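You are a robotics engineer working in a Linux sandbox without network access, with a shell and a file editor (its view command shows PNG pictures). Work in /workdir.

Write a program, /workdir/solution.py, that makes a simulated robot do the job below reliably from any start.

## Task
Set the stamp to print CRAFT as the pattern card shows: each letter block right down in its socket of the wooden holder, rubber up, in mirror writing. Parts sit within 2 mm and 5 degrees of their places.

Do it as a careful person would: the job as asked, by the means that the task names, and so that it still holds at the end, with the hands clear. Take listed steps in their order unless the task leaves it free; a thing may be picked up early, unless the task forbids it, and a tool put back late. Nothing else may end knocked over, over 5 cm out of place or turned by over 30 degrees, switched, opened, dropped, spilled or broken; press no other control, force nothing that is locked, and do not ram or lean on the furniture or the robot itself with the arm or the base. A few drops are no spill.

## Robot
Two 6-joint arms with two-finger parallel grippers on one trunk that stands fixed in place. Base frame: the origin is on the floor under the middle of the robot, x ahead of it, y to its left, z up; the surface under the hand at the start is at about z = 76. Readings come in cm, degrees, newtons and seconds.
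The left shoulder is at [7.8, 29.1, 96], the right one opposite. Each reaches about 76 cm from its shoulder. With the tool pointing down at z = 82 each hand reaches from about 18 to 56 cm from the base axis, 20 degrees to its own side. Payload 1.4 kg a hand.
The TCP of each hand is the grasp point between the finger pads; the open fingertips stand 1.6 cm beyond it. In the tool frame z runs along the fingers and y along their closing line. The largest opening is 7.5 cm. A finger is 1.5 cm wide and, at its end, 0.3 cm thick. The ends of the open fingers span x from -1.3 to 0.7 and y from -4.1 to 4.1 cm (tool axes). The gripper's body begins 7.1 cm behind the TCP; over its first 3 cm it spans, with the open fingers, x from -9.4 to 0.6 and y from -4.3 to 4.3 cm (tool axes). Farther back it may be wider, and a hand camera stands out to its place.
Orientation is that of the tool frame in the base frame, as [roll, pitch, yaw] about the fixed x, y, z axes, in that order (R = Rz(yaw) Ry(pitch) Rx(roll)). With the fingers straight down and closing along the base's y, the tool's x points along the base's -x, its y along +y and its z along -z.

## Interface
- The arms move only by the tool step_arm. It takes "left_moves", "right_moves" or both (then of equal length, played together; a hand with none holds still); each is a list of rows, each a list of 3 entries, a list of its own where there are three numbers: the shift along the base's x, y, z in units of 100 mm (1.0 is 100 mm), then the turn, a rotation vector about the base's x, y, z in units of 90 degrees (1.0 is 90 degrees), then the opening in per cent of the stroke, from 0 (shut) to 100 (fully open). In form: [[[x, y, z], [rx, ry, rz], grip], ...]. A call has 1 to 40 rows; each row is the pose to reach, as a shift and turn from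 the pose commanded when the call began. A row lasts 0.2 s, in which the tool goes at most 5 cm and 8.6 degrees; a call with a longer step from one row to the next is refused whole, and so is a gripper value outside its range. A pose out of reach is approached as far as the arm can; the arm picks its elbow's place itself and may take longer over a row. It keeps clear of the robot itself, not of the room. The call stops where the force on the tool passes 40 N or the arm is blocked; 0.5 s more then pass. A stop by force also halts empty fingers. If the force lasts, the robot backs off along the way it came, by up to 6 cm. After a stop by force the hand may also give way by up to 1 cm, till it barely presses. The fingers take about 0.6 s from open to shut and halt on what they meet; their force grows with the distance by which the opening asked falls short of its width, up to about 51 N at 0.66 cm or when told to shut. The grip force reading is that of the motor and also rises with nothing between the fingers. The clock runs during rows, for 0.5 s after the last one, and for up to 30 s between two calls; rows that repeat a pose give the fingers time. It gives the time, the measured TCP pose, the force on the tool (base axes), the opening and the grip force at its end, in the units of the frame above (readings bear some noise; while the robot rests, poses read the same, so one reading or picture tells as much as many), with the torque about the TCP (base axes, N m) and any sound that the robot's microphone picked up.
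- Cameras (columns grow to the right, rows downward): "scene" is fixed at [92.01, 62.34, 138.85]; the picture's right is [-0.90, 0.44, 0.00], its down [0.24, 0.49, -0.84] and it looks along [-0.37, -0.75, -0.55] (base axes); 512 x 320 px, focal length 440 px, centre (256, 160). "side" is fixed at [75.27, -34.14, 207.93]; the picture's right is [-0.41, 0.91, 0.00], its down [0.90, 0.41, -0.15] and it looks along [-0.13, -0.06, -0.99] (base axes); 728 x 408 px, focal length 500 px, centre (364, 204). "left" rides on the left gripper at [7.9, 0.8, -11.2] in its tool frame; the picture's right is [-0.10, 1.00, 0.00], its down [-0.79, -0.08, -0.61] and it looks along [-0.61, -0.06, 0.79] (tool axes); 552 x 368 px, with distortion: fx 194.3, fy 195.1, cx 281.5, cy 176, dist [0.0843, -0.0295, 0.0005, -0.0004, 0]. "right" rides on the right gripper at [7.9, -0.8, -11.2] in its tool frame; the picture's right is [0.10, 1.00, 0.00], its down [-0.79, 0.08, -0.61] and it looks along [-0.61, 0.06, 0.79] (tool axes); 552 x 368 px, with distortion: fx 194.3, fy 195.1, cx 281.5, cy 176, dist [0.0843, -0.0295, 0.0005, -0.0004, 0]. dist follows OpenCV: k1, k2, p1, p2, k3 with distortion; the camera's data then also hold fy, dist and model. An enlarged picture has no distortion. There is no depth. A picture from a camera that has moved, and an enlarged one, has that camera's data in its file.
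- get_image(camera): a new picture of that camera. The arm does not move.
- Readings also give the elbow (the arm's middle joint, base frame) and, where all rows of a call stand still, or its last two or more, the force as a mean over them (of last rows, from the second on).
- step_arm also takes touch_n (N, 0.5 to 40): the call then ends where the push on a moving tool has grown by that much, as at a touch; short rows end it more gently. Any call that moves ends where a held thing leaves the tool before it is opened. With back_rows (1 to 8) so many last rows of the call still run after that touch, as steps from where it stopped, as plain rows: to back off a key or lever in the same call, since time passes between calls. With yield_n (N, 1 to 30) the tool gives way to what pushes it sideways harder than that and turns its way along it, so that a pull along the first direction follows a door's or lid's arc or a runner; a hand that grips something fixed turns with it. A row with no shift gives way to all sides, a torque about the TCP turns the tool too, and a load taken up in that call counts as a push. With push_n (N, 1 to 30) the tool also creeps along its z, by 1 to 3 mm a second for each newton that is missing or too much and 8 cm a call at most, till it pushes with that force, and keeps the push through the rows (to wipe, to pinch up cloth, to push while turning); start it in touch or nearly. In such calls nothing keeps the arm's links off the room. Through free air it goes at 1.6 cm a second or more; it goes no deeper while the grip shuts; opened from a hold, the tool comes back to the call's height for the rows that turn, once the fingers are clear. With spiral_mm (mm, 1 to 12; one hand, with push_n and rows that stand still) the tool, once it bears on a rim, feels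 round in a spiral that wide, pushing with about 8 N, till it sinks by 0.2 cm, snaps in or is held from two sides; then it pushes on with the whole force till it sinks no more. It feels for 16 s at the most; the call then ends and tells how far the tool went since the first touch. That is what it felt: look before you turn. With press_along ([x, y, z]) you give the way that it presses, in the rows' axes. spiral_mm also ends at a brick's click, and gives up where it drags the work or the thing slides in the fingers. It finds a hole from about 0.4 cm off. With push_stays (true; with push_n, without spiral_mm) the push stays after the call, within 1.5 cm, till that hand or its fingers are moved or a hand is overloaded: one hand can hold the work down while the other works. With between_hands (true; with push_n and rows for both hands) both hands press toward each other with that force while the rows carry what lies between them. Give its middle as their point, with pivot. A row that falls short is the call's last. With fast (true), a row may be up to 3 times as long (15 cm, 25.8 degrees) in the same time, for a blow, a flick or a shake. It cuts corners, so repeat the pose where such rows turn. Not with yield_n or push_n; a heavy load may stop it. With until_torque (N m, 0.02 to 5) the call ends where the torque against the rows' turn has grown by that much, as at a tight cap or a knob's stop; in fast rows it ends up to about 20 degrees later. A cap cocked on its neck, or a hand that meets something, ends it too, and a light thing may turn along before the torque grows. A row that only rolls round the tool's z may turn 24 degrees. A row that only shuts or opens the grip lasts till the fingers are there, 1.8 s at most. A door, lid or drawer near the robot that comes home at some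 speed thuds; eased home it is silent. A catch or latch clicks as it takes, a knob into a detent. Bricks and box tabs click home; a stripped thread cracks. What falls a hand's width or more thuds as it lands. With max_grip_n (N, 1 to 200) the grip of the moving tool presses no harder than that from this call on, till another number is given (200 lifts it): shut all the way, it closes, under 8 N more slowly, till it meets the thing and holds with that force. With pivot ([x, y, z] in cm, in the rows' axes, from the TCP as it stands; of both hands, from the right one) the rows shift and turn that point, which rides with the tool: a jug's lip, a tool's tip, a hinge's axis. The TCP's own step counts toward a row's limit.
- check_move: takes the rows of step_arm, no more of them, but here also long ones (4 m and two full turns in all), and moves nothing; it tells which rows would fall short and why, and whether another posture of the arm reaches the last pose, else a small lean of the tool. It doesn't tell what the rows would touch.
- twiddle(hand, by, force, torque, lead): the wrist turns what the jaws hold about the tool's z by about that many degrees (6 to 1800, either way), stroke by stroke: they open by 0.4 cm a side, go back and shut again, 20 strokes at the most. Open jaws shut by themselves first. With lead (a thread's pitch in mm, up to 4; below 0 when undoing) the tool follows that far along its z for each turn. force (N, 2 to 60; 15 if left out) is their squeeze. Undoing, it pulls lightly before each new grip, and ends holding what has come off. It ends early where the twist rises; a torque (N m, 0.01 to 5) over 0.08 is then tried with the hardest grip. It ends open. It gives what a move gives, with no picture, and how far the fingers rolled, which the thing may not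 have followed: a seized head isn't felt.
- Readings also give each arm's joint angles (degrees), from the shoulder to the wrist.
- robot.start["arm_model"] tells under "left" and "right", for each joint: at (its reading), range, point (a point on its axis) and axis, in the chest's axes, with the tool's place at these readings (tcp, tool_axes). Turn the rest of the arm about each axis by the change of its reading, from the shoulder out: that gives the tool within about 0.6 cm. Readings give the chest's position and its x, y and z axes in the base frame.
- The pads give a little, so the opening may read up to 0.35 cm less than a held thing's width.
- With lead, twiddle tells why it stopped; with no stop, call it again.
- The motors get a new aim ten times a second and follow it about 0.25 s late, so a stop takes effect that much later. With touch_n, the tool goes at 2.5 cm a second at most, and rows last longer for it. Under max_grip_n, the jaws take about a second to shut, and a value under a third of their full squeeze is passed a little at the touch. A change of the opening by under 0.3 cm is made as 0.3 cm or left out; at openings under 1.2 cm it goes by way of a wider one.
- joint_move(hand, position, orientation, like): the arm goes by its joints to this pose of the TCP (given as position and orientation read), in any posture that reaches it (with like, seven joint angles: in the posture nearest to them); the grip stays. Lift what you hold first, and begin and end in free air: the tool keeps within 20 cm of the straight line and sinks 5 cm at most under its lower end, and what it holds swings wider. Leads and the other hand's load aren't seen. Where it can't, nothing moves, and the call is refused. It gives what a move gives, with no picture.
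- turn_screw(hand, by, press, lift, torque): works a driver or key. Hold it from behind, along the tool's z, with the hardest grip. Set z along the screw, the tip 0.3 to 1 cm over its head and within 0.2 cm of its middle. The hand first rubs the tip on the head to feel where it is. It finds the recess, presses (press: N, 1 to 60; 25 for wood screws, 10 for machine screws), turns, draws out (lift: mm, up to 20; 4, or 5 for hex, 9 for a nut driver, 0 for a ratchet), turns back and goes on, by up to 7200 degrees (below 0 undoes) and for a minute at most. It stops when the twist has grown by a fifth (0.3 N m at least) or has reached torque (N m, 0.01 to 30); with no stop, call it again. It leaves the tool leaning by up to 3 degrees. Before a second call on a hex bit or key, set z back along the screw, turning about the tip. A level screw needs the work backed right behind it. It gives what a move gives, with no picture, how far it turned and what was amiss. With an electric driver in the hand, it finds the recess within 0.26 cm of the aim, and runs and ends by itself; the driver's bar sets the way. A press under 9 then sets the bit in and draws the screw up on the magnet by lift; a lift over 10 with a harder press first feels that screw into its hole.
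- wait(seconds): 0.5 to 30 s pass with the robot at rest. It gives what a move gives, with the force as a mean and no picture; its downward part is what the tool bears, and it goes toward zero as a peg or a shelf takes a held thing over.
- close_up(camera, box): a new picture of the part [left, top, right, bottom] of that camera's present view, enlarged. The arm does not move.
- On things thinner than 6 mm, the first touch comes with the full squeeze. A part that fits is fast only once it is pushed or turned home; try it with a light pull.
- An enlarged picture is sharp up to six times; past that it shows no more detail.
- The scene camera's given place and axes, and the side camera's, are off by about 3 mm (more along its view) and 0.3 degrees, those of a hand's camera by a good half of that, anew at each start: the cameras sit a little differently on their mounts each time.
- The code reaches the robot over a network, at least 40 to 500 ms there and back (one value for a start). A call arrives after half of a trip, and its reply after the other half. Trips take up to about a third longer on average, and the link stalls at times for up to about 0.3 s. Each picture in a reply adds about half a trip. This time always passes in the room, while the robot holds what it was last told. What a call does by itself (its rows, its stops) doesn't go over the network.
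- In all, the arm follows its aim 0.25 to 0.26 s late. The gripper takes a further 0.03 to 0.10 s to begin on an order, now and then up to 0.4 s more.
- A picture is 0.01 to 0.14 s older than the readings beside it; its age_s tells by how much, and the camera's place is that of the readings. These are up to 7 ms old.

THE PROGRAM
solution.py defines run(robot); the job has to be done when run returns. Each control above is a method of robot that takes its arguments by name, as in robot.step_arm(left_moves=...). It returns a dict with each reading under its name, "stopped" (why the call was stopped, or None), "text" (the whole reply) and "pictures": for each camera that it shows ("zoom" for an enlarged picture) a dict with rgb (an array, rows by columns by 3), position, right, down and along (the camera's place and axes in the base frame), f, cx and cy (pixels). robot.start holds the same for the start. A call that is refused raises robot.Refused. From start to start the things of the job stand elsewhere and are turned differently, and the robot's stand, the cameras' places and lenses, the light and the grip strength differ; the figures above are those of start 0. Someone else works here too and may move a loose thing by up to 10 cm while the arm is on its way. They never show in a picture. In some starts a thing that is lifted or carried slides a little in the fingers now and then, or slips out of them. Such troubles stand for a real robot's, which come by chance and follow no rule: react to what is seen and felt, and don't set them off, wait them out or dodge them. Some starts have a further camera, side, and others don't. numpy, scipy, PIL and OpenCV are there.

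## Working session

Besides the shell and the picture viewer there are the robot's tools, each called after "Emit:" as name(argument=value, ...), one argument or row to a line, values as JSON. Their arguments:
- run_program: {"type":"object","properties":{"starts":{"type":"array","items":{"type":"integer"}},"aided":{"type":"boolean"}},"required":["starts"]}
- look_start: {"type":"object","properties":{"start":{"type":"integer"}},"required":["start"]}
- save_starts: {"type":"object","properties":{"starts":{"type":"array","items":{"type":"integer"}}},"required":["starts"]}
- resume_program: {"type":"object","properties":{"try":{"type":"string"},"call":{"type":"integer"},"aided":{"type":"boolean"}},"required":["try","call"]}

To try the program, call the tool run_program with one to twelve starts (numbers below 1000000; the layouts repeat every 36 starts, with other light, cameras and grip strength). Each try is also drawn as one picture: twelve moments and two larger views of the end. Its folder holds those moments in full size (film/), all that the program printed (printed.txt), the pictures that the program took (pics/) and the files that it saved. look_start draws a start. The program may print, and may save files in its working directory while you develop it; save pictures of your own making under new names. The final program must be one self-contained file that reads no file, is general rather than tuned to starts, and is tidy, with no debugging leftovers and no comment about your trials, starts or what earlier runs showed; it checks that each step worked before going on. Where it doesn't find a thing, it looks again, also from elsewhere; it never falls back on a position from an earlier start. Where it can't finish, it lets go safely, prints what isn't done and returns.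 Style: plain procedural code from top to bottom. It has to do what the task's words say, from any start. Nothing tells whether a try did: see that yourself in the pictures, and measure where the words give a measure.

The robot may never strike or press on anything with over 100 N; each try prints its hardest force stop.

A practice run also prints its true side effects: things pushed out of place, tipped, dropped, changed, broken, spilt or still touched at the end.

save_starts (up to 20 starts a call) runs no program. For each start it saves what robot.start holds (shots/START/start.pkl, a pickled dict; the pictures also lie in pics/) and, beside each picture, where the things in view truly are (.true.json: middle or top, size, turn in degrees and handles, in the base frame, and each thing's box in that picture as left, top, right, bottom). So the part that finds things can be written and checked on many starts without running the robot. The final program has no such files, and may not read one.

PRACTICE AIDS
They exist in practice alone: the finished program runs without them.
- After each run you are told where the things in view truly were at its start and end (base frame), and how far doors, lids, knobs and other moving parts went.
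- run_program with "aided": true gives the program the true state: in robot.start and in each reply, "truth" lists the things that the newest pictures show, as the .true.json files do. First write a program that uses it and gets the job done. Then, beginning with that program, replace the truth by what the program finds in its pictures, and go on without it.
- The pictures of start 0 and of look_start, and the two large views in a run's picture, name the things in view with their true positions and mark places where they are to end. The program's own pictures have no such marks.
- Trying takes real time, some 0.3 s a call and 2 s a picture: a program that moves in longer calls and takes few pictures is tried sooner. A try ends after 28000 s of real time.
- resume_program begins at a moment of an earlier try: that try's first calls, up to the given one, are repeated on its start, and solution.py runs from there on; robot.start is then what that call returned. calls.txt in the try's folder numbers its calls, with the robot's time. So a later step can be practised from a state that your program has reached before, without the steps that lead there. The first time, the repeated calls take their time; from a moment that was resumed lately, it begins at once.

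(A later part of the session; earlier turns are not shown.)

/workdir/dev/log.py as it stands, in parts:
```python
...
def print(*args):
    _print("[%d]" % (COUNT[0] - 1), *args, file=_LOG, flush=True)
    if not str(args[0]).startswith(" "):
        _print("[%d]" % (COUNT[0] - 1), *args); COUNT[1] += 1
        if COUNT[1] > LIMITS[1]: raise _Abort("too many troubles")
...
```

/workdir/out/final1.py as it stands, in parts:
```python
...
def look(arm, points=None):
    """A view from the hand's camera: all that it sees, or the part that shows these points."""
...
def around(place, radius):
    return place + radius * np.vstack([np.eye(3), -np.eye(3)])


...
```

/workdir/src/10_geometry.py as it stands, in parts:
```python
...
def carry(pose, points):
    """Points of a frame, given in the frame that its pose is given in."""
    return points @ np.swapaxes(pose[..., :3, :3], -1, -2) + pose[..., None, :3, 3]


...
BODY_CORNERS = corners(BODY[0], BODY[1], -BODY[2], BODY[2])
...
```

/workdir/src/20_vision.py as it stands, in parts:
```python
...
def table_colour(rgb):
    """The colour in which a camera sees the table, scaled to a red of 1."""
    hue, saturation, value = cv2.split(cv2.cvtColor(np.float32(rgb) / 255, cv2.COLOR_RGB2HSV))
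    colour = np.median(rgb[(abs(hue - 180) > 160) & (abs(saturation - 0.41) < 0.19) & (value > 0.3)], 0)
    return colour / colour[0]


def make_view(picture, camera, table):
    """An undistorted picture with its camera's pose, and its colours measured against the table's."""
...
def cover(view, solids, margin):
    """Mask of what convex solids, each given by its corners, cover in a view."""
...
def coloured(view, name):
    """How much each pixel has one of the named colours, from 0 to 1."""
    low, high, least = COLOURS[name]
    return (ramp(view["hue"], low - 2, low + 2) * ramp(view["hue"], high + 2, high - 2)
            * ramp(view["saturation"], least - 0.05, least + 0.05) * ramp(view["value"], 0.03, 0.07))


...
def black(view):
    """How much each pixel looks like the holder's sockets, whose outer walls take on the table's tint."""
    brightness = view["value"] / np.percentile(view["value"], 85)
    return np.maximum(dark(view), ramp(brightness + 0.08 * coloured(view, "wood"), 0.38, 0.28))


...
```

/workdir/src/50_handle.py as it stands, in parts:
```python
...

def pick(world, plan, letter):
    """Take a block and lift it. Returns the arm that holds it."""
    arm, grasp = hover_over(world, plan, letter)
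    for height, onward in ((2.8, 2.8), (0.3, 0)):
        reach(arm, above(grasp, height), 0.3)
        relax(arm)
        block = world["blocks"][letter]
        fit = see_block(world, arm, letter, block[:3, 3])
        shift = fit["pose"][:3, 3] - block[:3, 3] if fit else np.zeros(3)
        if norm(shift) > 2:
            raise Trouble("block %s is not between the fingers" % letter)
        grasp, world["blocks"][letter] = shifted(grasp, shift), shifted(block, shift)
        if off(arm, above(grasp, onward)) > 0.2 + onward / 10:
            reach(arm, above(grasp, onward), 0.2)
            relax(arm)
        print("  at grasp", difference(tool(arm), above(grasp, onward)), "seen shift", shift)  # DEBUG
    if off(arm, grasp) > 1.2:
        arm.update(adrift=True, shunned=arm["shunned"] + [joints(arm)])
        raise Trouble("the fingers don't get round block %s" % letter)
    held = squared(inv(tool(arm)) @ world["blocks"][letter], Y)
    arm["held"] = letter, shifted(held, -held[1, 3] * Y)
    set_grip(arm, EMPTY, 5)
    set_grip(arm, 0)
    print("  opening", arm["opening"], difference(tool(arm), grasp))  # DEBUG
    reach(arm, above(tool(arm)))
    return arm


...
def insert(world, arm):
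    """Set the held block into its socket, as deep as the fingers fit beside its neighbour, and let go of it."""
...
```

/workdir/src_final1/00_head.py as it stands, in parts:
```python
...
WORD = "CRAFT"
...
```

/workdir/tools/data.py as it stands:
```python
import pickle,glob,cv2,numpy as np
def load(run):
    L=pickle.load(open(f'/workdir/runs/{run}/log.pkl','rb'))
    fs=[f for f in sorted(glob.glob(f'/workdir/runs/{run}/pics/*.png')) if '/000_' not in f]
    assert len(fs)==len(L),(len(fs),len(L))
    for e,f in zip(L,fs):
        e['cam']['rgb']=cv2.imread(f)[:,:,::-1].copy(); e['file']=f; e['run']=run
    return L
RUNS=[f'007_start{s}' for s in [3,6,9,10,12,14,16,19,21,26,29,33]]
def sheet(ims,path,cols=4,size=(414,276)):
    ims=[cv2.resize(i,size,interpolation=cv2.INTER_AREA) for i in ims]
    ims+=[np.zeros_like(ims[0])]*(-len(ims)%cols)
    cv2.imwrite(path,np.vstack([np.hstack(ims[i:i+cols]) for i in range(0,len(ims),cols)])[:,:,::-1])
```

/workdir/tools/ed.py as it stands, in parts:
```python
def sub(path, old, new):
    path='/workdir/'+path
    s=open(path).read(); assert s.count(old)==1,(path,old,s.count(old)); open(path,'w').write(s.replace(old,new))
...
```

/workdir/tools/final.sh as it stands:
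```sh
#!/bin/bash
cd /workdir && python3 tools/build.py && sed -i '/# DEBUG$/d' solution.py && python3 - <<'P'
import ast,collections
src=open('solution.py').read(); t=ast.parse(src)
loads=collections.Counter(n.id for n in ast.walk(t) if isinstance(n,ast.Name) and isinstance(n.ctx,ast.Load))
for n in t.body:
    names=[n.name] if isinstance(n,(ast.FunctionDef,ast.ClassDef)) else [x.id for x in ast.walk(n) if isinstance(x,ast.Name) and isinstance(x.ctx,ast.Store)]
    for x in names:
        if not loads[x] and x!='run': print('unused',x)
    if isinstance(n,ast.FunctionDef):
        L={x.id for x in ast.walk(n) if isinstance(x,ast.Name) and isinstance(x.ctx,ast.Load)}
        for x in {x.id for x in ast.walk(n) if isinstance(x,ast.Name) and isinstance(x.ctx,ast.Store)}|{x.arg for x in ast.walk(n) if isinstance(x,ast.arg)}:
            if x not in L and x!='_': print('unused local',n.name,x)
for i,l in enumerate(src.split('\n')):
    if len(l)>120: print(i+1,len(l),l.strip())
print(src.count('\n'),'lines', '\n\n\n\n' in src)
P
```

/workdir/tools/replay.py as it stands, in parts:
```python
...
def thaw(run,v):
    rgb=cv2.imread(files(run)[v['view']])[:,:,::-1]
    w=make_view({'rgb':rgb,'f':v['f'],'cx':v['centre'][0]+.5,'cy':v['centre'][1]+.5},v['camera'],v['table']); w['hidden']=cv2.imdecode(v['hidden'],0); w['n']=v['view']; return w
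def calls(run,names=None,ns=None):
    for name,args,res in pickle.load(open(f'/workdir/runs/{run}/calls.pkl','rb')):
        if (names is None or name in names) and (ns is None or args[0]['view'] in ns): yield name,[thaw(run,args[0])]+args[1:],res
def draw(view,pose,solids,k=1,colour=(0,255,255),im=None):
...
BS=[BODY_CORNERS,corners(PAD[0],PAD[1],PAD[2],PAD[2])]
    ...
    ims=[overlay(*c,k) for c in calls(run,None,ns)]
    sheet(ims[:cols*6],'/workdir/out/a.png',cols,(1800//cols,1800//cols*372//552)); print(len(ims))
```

```bash
cd /workdir && cat > tools/t_there.py <<'E'
import sys; sys.path.insert(0,'/workdir/tools')
from replay import *
import os
rows=[]
for d in sorted(glob.glob('/workdir/runs/02[0-4]_*'))+sorted(glob.glob('/workdir/runs/01[7-9]_*')):
    run=os.path.basename(d)
    if not os.path.exists(d+'/calls.pkl'): continue
    try: C=pickle.load(open(d+'/calls.pkl','rb'))
    except Exception as e: continue
    for name,args,res in C:
        if name!='find_block' or len(args)<4 or args[3] is None or not isinstance(args[3],np.ndarray): continue
        v=args[0]; exp=args[3]
        dist=norm(exp[:3,3]-v['camera'][:3,3])
        if dist>18.8: continue
        try: view=thaw(run,v)
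        except Exception: continue
        if view['hidden'].shape!=view['hue'].shape: continue
        shape=cover(view,[carry(exp,BODY_CORNERS)],0)>view['hidden']
        if shape.sum()==0: rows.append((run,v['view'],args[1],res is not None,dist,-1,-1)); continue
        rows.append((run,v['view'],args[1],res is not None,dist,coloured(view,args[1])[shape].mean(),np.maximum(coloured(view,args[1]),coloured(view,'pad'))[shape].mean()))
ok=np.array([r[5:] for r in rows if r[3]])
print(len(rows),len(ok),np.percentile(ok,[0,1,5,50],axis=0))
for r in rows:
    if not r[3] or r[6]<0.4: print(r)
E
timeout 550 python3 tools/t_there.py
```

```text
936 906 [[0.   0.  ]
 [0.07 0.22]
 [0.2  0.56]
 [0.47 0.89]]
('020_start61', 92, 'P', True, np.float64(18.678199520862226), np.float32(0.3343166), np.float32(0.3343166))
('021_start57', 114, 'C', False, np.float64(17.745846138874175), -1, -1)
('021_start62', 205, 'R', False, np.float64(17.589339393456402), np.float32(0.34289432), np.float32(0.6058362))
('021_start65', 110, 'P', True, np.float64(17.60430761238324), np.float32(0.19803952), np.float32(0.19803952))
('021_start65', 139, 'P', True, np.float64(18.07973048601662), np.float32(0.19260237), np.float32(0.19260237))
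('021_start68', 107, 'R', False, np.float64(18.749723873362598), np.float32(0.0), np.float32(0.0))
('021_start68', 158, 'R', True, np.float64(17.797763894151384), np.float32(0.17642318), np.float32(0.3768264))
('021_start68', 160, 'R', False, np.float64(16.955338025279154), np.float32(0.18589696), np.float32(0.4057405))
('021_start68', 161, 'R', False, np.float64(15.536902698807044), np.float32(0.054391358), np.float32(0.20854807))
('021_start68', 190, 'A', False, np.float64(18.506037900117743), np.float32(0.60706747), np.float32(0.77287334))
('021_start70', 67, 'C', False, np.float64(15.535647045914969), np.float32(0.6161746), np.float32(0.6161746))
('021_start70', 71, 'C', False, np.float64(17.97217334908101), np.float32(0.0), np.float32(0.0))
('021_start70', 90, 'C', False, np.float64(15.469384615174882), np.float32(0.6293384), np.float32(0.6302377))
('023_start5001', 84, 'F', True, np.float64(18.642870589599138), np.float32(0.021220865), np.float32(0.090682894))
('023_start5001', 140, 'P', True, np.float64(16.000464402545184), np.float32(0.23123682), np.float32(0.23123682))
('023_start5001', 146, 'P', True, np.float64(16.37089634748354), np.float32(0.22434434), np.float32(0.22434434))
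('023_start5001', 160, 'E', True, np.float64(18.640878880415052), np.float32(0.023378363), np.float32(0.21653984))
('023_start5002', 124, 'P', False, np.float64(16.077547629102774), np.float32(0.82615304), np.float32(0.82615304))
('023_start5013', 29, 'C', False, np.float64(16.562802178978583), np.float32(0.07132515), np.float32(0.36088923))
('023_start5013', 30, 'C', False, np.float64(15.548071603896092), np.float32(0.062821634), np.float32(0.16359021))
('023_start5013', 81, 'A', True, np.float64(18.654985791997674), np.float32(0.30248457), np.float32(0.39110982))
('023_start5013', 116, 'F', False, np.float64(15.562459710056721), np.float32(0.0895749), np.float32(0.28063008))
('023_start5015', 52, 'F', False, np.float64(13.471918073817504), np.float32(0.03730606), np.float32(0.76939386))
('023_start5015', 84, 'F', True, np.float64(16.665164194367012), np.float32(0.0), np.float32(0.0))
('023_start5017', 37, 'F', True, np.float64(17.781405413039735), np.float32(0.0771266), np.float32(0.0771266))
('023_start5017', 78, 'F', True, np.float64(17.05880733447185), np.float32(0.11340608), np.float32(0.11340608))
('023_start5017', 104, 'T', True, np.float64(16.69151103163156), np.float32(0.15919697), np.float32(0.31032798))
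('023_start5018', 27, 'C', False, np.float64(16.638204875284025), np.float32(0.14037868), np.float32(0.23835678))
('023_start5018', 28, 'C', False, np.float64(15.484305999275886), np.float32(0.05895285), np.float32(0.070456915))
('023_start5018', 63, 'C', True, np.float64(17.937658004995132), np.float32(0.030364245), np.float32(0.031340055))
('023_start5018', 65, 'C', False, np.float64(16.695679835891006), np.float32(0.06546723), np.float32(0.19175312))
('023_start5018', 66, 'C', False, np.float64(15.508629010413992), np.float32(0.039794024), np.float32(0.06809901))
('023_start5018', 123, 'E', False, np.float64(14.26256203458016), np.float32(0.09042804), np.float32(0.86609983))
('024_start5005', 54, 'C', False, np.float64(16.9368234454704), np.float32(0.8901032), np.float32(0.8901032))
('024_start5005', 55, 'C', False, np.float64(15.61165530027165), np.float32(0.81851935), np.float32(0.81851935))
('024_start5005', 74, 'C', False, np.float64(15.538061196991547), np.float32(0.08799217), np.float32(0.55959016))
('024_start5005', 127, 'A', True, np.float64(18.595345695693638), np.float32(0.21402192), np.float32(0.32212698))
('024_start5005', 129, 'A', False, np.float64(15.550417603096571), np.float32(0.7930535), np.float32(0.8898204))
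('024_start5010', 64, 'C', True, np.float64(17.740360267366206), np.float32(0.06553808), np.float32(0.08538221))
('024_start5010', 66, 'C', False, np.float64(16.60849013221031), np.float32(0.060221482), np.float32(0.38868475))
('024_start5010', 67, 'C', False, np.float64(15.542713885211652), np.float32(0.029055921), np.float32(0.38046142))
('024_start5023', 27, 'C', False, np.float64(15.45870495841312), np.float32(0.07879408), np.float32(0.5041962))
('024_start5023', 100, 'C', False, np.float64(18.762853436817657), np.float32(0.0), np.float32(0.42676562))
('024_start5023', 102, 'C', False, np.float64(18.762853436817657), -1, -1)
('024_start5023', 103, 'C', False, np.float64(18.762853436817657), -1, -1)
('019_start11', 47, 'E', True, np.float64(13.945593727687816), np.float32(0.28746745), np.float32(0.28796828))
('019_start11', 101, 'F', True, np.float64(16.50290593890537), np.float32(0.04199457), np.float32(0.26069936))
('019_start13', 156, 'E', False, np.float64(18.684304900234565), np.float32(0.04631012), np.float32(0.583897))
('019_start2', 125, 'E', True, np.float64(17.635801210843777), np.float32(0.039629795), np.float32(0.20497823))
('019_start2', 126, 'P', True, np.float64(18.599335453591806), np.float32(0.34637657), np.float32(0.34637657))
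```

```bash
cd /workdir && cat > tools/t_there2.py <<'E'
import sys; sys.path.insert(0,'/workdir/tools')
from replay import *
cases=[('021_start68',160),('021_start68',161),('021_start70',71),('023_start5013',29),('023_start5013',30),('023_start5013',116),('023_start5018',27),('023_start5018',28),('023_start5018',63),('023_start5018',65),('023_start5018',66),('024_start5010',64),('024_start5010',66),('024_start5010',67),('024_start5023',27),('024_start5005',74)]
ims=[]
for run,n in cases:
    for name,args,res in calls(run,['find_block'],[n]):
        im=draw(args[0],args[3],BS); cv2.putText(im,run,(120,30),0,0.8,(255,255,255),2); ims.append(im)
sheet(ims,'/workdir/out/a.png',4,(400,270))
E
python3 tools/t_there2.py
```

```text
(no output)
```

View /workdir/out/a.png

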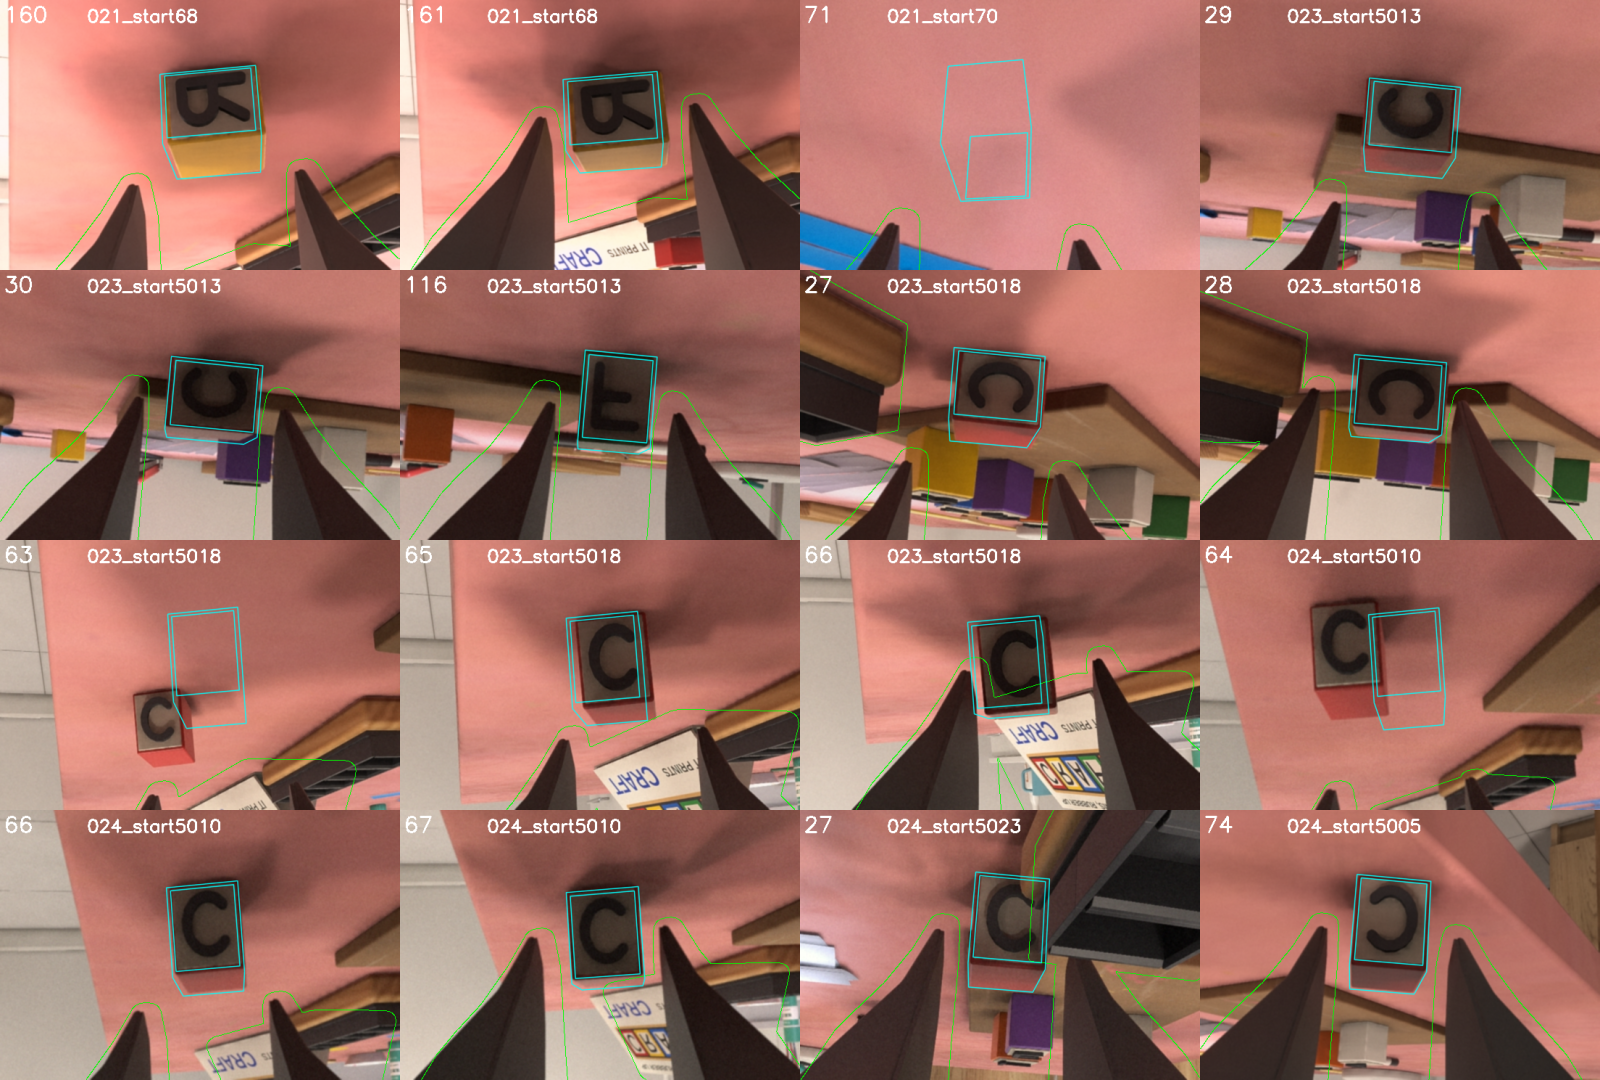

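```bash
cd /workdir && cat > tools/t_there3.py <<'E'
import sys; sys.path.insert(0,'/workdir/tools')
from replay import *
import json
cases=[('021_start62',205),('021_start68',107),('021_start68',160),('021_start68',161),('021_start70',67),('021_start70',71),('023_start5013',29),('023_start5013',30),('023_start5013',116),('023_start5015',52),('023_start5018',27),('023_start5018',28),('023_start5018',63),('023_start5018',65),('023_start5018',66),('024_start5010',64),('024_start5010',66),('024_start5010',67),('024_start5023',27),('024_start5005',74)]
def m(view,letter): return np.maximum.reduce([coloured(view,letter),coloured(view,'pad'),black(view)])
for run,n in cases:
    for name,args,res in calls(run,['find_block'],[n]):
        view=args[0]; shape=cover(view,[carry(args[3],BODY_CORNERS)],0)>view['hidden']
        print(run,n,round(float(m(view,args[1])[shape].mean()),2))
for run,n,letter in [('025_start7218',252,'F'),('025_start7218',255,'F'),('025_start7218',258,'F'),('025_start7230',198,'A'),('025_start7230',201,'A'),('025_start7230',205,'A')]:
    rgb=cv2.imread(f'/workdir/runs/{run}/pics/{n}_zoom.png')[:,:,::-1]
    for hand in ('left','right'):
        t=table_colour(cv2.imread(f'/workdir/runs/{run}/pics/000_{hand}.png')[:,:,::-1])
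        v=make_view({'rgb':rgb,'f':1,'cx':1,'cy':1},np.eye(4),t); h,w=v['hue'].shape
        print(run,n,hand,{l:round(float(m(v,l)[h//2-75:h//2+75,w//2-55:w//2+55].mean()),2) for l in WORD})
E
python3 tools/t_there3.py
```

```text
021_start62 205 0.78
021_start68 107 0.0
021_start68 160 0.69
021_start68 161 0.65
021_start70 67 0.62
021_start70 71 0.0
023_start5013 29 0.66
023_start5013 30 0.91
023_start5013 116 0.91
023_start5015 52 0.77
023_start5018 27 0.56
023_start5018 28 0.67
023_start5018 63 0.04
023_start5018 65 0.6
023_start5018 66 0.83
024_start5010 64 0.12
024_start5010 66 0.7
024_start5010 67 0.86
024_start5023 27 0.64
024_start5005 74 0.69
025_start7218 252 left {'C': 0.36, 'R': 0.36, 'A': 0.36, 'F': 0.65, 'T': 0.36}
025_start7218 252 right {'C': 0.38, 'R': 0.38, 'A': 0.38, 'F': 0.65, 'T': 0.38}
025_start7218 255 left {'C': 0.0, 'R': 0.0, 'A': 0.0, 'F': 0.0, 'T': 0.0}
025_start7218 255 right {'C': 0.0, 'R': 0.0, 'A': 0.0, 'F': 0.0, 'T': 0.0}
025_start7218 258 left {'C': 0.0, 'R': 0.0, 'A': 0.0, 'F': 0.0, 'T': 0.0}
025_start7218 258 right {'C': 0.0, 'R': 0.0, 'A': 0.0, 'F': 0.0, 'T': 0.0}
025_start7230 198 left {'C': 0.57, 'R': 0.57, 'A': 0.84, 'F': 0.58, 'T': 0.57}
025_start7230 198 right {'C': 0.51, 'R': 0.51, 'A': 0.78, 'F': 0.51, 'T': 0.51}
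025_start7230 201 left {'C': 0.0, 'R': 0.0, 'A': 0.0, 'F': 0.16, 'T': 0.0}
025_start7230 201 right {'C': 0.0, 'R': 0.0, 'A': 0.0, 'F': 0.0, 'T': 0.0}
025_start7230 205 left {'C': 0.01, 'R': 0.01, 'A': 0.01, 'F': 0.16, 'T': 0.01}
025_start7230 205 right {'C': 0.0, 'R': 0.0, 'A': 0.0, 'F': 0.0, 'T': 0.0}
```

```bash
cd /workdir && python3 - <<'E'
import sys; sys.path.insert(0,'tools')
from ed import sub
sub('src/50_handle.py','''def pick(world, plan, letter):
''','''def still_there(arm, letter, block):
    """Look whether a block that may be too hidden or shaded for a fit still shows at its place."""
    view = look(arm, around(block[:3, 3], 4.5))
    shape = cover(view, [carry(block, BODY_CORNERS)], 0) > view["hidden"]
    blocklike = np.maximum.reduce([coloured(view, letter), coloured(view, "pad"), black(view)])
    return blocklike[shape].sum() >= 0.3 * shape.sum()


def pick(world, plan, letter):
''')
sub('src/50_handle.py','''        if norm(shift) > 2:
''','''        if norm(shift) > 2 or not (fit or still_there(arm, letter, block)):
''')
E
tools/final.sh && diff out/final1.py solution.py; grep -n -E "open\(|pickle|truth|DEBUG|imread|imwrite" solution.py
```

```text
1470 lines False
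1163a1164,1171
> def still_there(arm, letter, block):
>     """Look whether a block that may be too hidden or shaded for a fit still shows at its place."""
>     view = look(arm, around(block[:3, 3], 4.5))
>     shape = cover(view, [carry(block, BODY_CORNERS)], 0) > view["hidden"]
>     blocklike = np.maximum.reduce([coloured(view, letter), coloured(view, "pad"), black(view)])
>     return blocklike[shape].sum() >= 0.3 * shape.sum()
> 
> 
1173c1181
<         if norm(shift) > 2:
---
>         if norm(shift) > 2 or not (fit or still_there(arm, letter, block)):
```

Emit:
run_program(
  starts=[7218,7230],
)

```text
start 7218: the program ran to its end; ended at 545 s after 357 calls; force stops 0; side effects: none; picture: runs/026_start7218/film.png
truly, at the start (base frame, cm): stamp holder middle [42.3, -26.7, 77.5], turned -98.0 degrees; red letter block middle [35.6, -8.2, 78.3], turned 42.0 degrees; yellow letter block middle [54.8, -14.6, 77.5], turned 97.0 degrees; blue letter block middle [29.5, 7.0, 77.5], turned 67.0 degrees; green letter block middle [41.5, 13.1, 77.5], turned 111.0 degrees; orange letter block middle [45.2, -3.4, 78.3], turned -110.0 degrees; purple letter block middle [44.0, -8.1, 78.3], turned -12.0 degrees; white letter block middle [38.8, -4.4, 78.3], turned -96.0 degrees; letter board middle [41.7, -5.1, 76.4], turned -102.0 degrees; stamp pattern card middle [40.9, -48.2, 81.5], turned -107.0 degrees; folded paper strip middle [63.6, -25.4, 76.4], its own corners [[52.7, -27.4, 76.0], [68.1, -26.3, 76.2], [71.4, -23.2, 76.3], [52.8, -24.6, 76.1]], 94% lying open; felt pen middle [55.6, 14.3, 76.6], turned -175.0 degrees; lamp head middle [72.9, 39.1, 106.1], turned to 27.6 degrees (shut -20.0, open 70.0); paper strip middle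 [68.9, -11.6, 76.1], its own corners [[83.7, -13.8, 76.2], [54.8, -7.0, 76.2], [54.1, -9.6, 76.1], [83.0, -16.3, 76.1]], 100% lying open; folded paper strip middle [70.6, -18.8, 76.5], its own corners [[70.8, -10.5, 76.3], [67.9, -26.5, 76.2], [71.2, -23.2, 76.3], [74.4, -8.4, 76.1]], 94% lying open; paper strip middle [69.3, -10.7, 76.1], its own corners [[84.2, -10.6, 76.3], [54.6, -8.5, 76.1], [54.4, -11.1, 76.1], [84.0, -12.8, 76.2]], 100% lying open
truly, at the end (base frame, cm): stamp holder middle [41.3, -27.5, 77.5], turned -98.0 degrees; red letter block middle [40.6, -32.9, 79.5], turned -98.0 degrees; yellow letter block middle [41.0, -30.2, 79.5], turned -98.0 degrees; blue letter block middle [41.3, -27.5, 79.5], turned -98.0 degrees; green letter block middle [41.7, -24.8, 79.5], turned -98.0 degrees; orange letter block middle [42.1, -22.0, 79.5], turned -98.0 degrees; stamp pattern card middle [40.9, -48.2, 81.5], turned -107.0 degrees; purple letter block middle [44.0, -8.1, 78.3], turned -12.0 degrees; white letter block middle [38.8, -4.4, 78.3], turned -96.0 degrees; letter board middle [41.7, -5.1, 76.4], turned -102.0 degrees; glue cap middle [60.9, -59.1, 83.4], turned -94.0 degrees; felt pen middle [55.6, 14.3, 76.6], turned -175.0 degrees
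truly, parts that move: lamp head turns from -20 (shut) to 70 (open) degrees: 27.6 at the start, 27.6 to 27.6 on the way, 27.6 at the end; peg's sprung half turns from 0 (shut) to 14 (open) degrees: -0 at the start, -0 to -0 on the way, -0 at the end; peg's sprung half turns from 0 (shut) to 14 (open) degrees: -0 at the start, -0 to -0 on the way, -0 at the end; peg's sprung half turns from 0 (shut) to 14 (open) degrees: -0 at the start, -0 to -0 on the way, -0 at the end
The stamp is set to print CRAFT.

start 7230: the program ran to its end; ended at 546 s after 315 calls; force stops 0; side effects: none; picture: runs/026_start7230/film.png
truly, at the start (base frame, cm): stamp holder middle [41.6, -23.9, 77.5], turned -102.0 degrees; red letter block middle [31.9, -23.1, 77.5], turned -103.0 degrees; yellow letter block middle [50.7, -14.0, 77.5], turned 59.0 degrees; blue letter block middle [39.4, 4.9, 78.3], turned -84.0 degrees; green letter block middle [27.3, -8.5, 77.5], turned -114.0 degrees; orange letter block middle [39.6, 0.1, 78.3], turned -96.0 degrees; stamp pattern card middle [39.3, -48.5, 81.5], turned -136.0 degrees; felt pen middle [48.8, 17.4, 76.6], turned -170.0 degrees; lamp head middle [63.8, 43.6, 106.1], turned to 27.6 degrees (shut -20.0, open 70.0); purple letter block middle [39.6, -4.8, 78.3], turned 2.0 degrees; white letter block middle [33.6, -2.4, 78.3], turned -82.0 degrees; lamp switch middle [61.6, 39.8, 78.7], turned to 12.0 degrees (shut -12.0, open 12.0); letter board middle [36.6, -2.3, 76.4], turned -88.0 degrees; pen cap middle [49.9, 12.1, 76.6], turned -170.0 degrees; work lamp middle [63.8, 43.4, 91.1], turned -78.0 degrees; peg's sprung half middle [59.4, 15.2, 77.1], turned to -0.0 degrees (shut 0.0, open 14.0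)
truly, at the end (base frame, cm): stamp holder middle [40.3, -24.8, 77.5], turned -103.0 degrees; red letter block middle [39.1, -30.2, 79.5], turned -103.0 degrees; yellow letter block middle [39.7, -27.5, 79.5], turned -103.0 degrees; blue letter block middle [40.3, -24.8, 79.5], turned -103.0 degrees; green letter block middle [40.8, -22.2, 79.5], turned -102.0 degrees; orange letter block middle [41.5, -19.5, 79.5], turned -103.0 degrees; stamp pattern card middle [39.3, -48.5, 81.5], turned -136.0 degrees; felt pen middle [48.8, 17.4, 76.6], turned -170.0 degrees; lamp head middle [63.8, 43.6, 106.1], turned to 27.6 degrees (shut -20.0, open 70.0); purple letter block middle [39.6, -4.8, 78.3], turned 2.0 degrees; glue cap middle [61.1, -55.2, 83.4], turned -88.0 degrees; white letter block middle [33.6, -2.4, 78.3], turned -82.0 degrees; lamp switch middle [61.6, 39.8, 78.7], turned to 12.0 degrees (shut -12.0, open 12.0); pen cap middle [49.9, 12.1, 76.6], turned -170.0 degrees; glue stick middle [61.1, -55.2, 80.3], turned -88.0 degrees; letter board middle [36.6, -2.3, 76.4], turned -88.0 degrees
truly, parts that move: lamp head turns from -20 (shut) to 70 (open) degrees: 27.6 at the start, 27.6 to 27.6 on the way, 27.6 at the end; lamp switch turns from -12 (shut) to 12 (open) degrees: 12 at the start, 12 to 12 on the way, 12 at the end; peg's sprung half turns from 0 (shut) to 14 (open) degrees: -0 at the start, -0 to -0 on the way, -0 at the end
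The stamp is set to print CRAFT.
```

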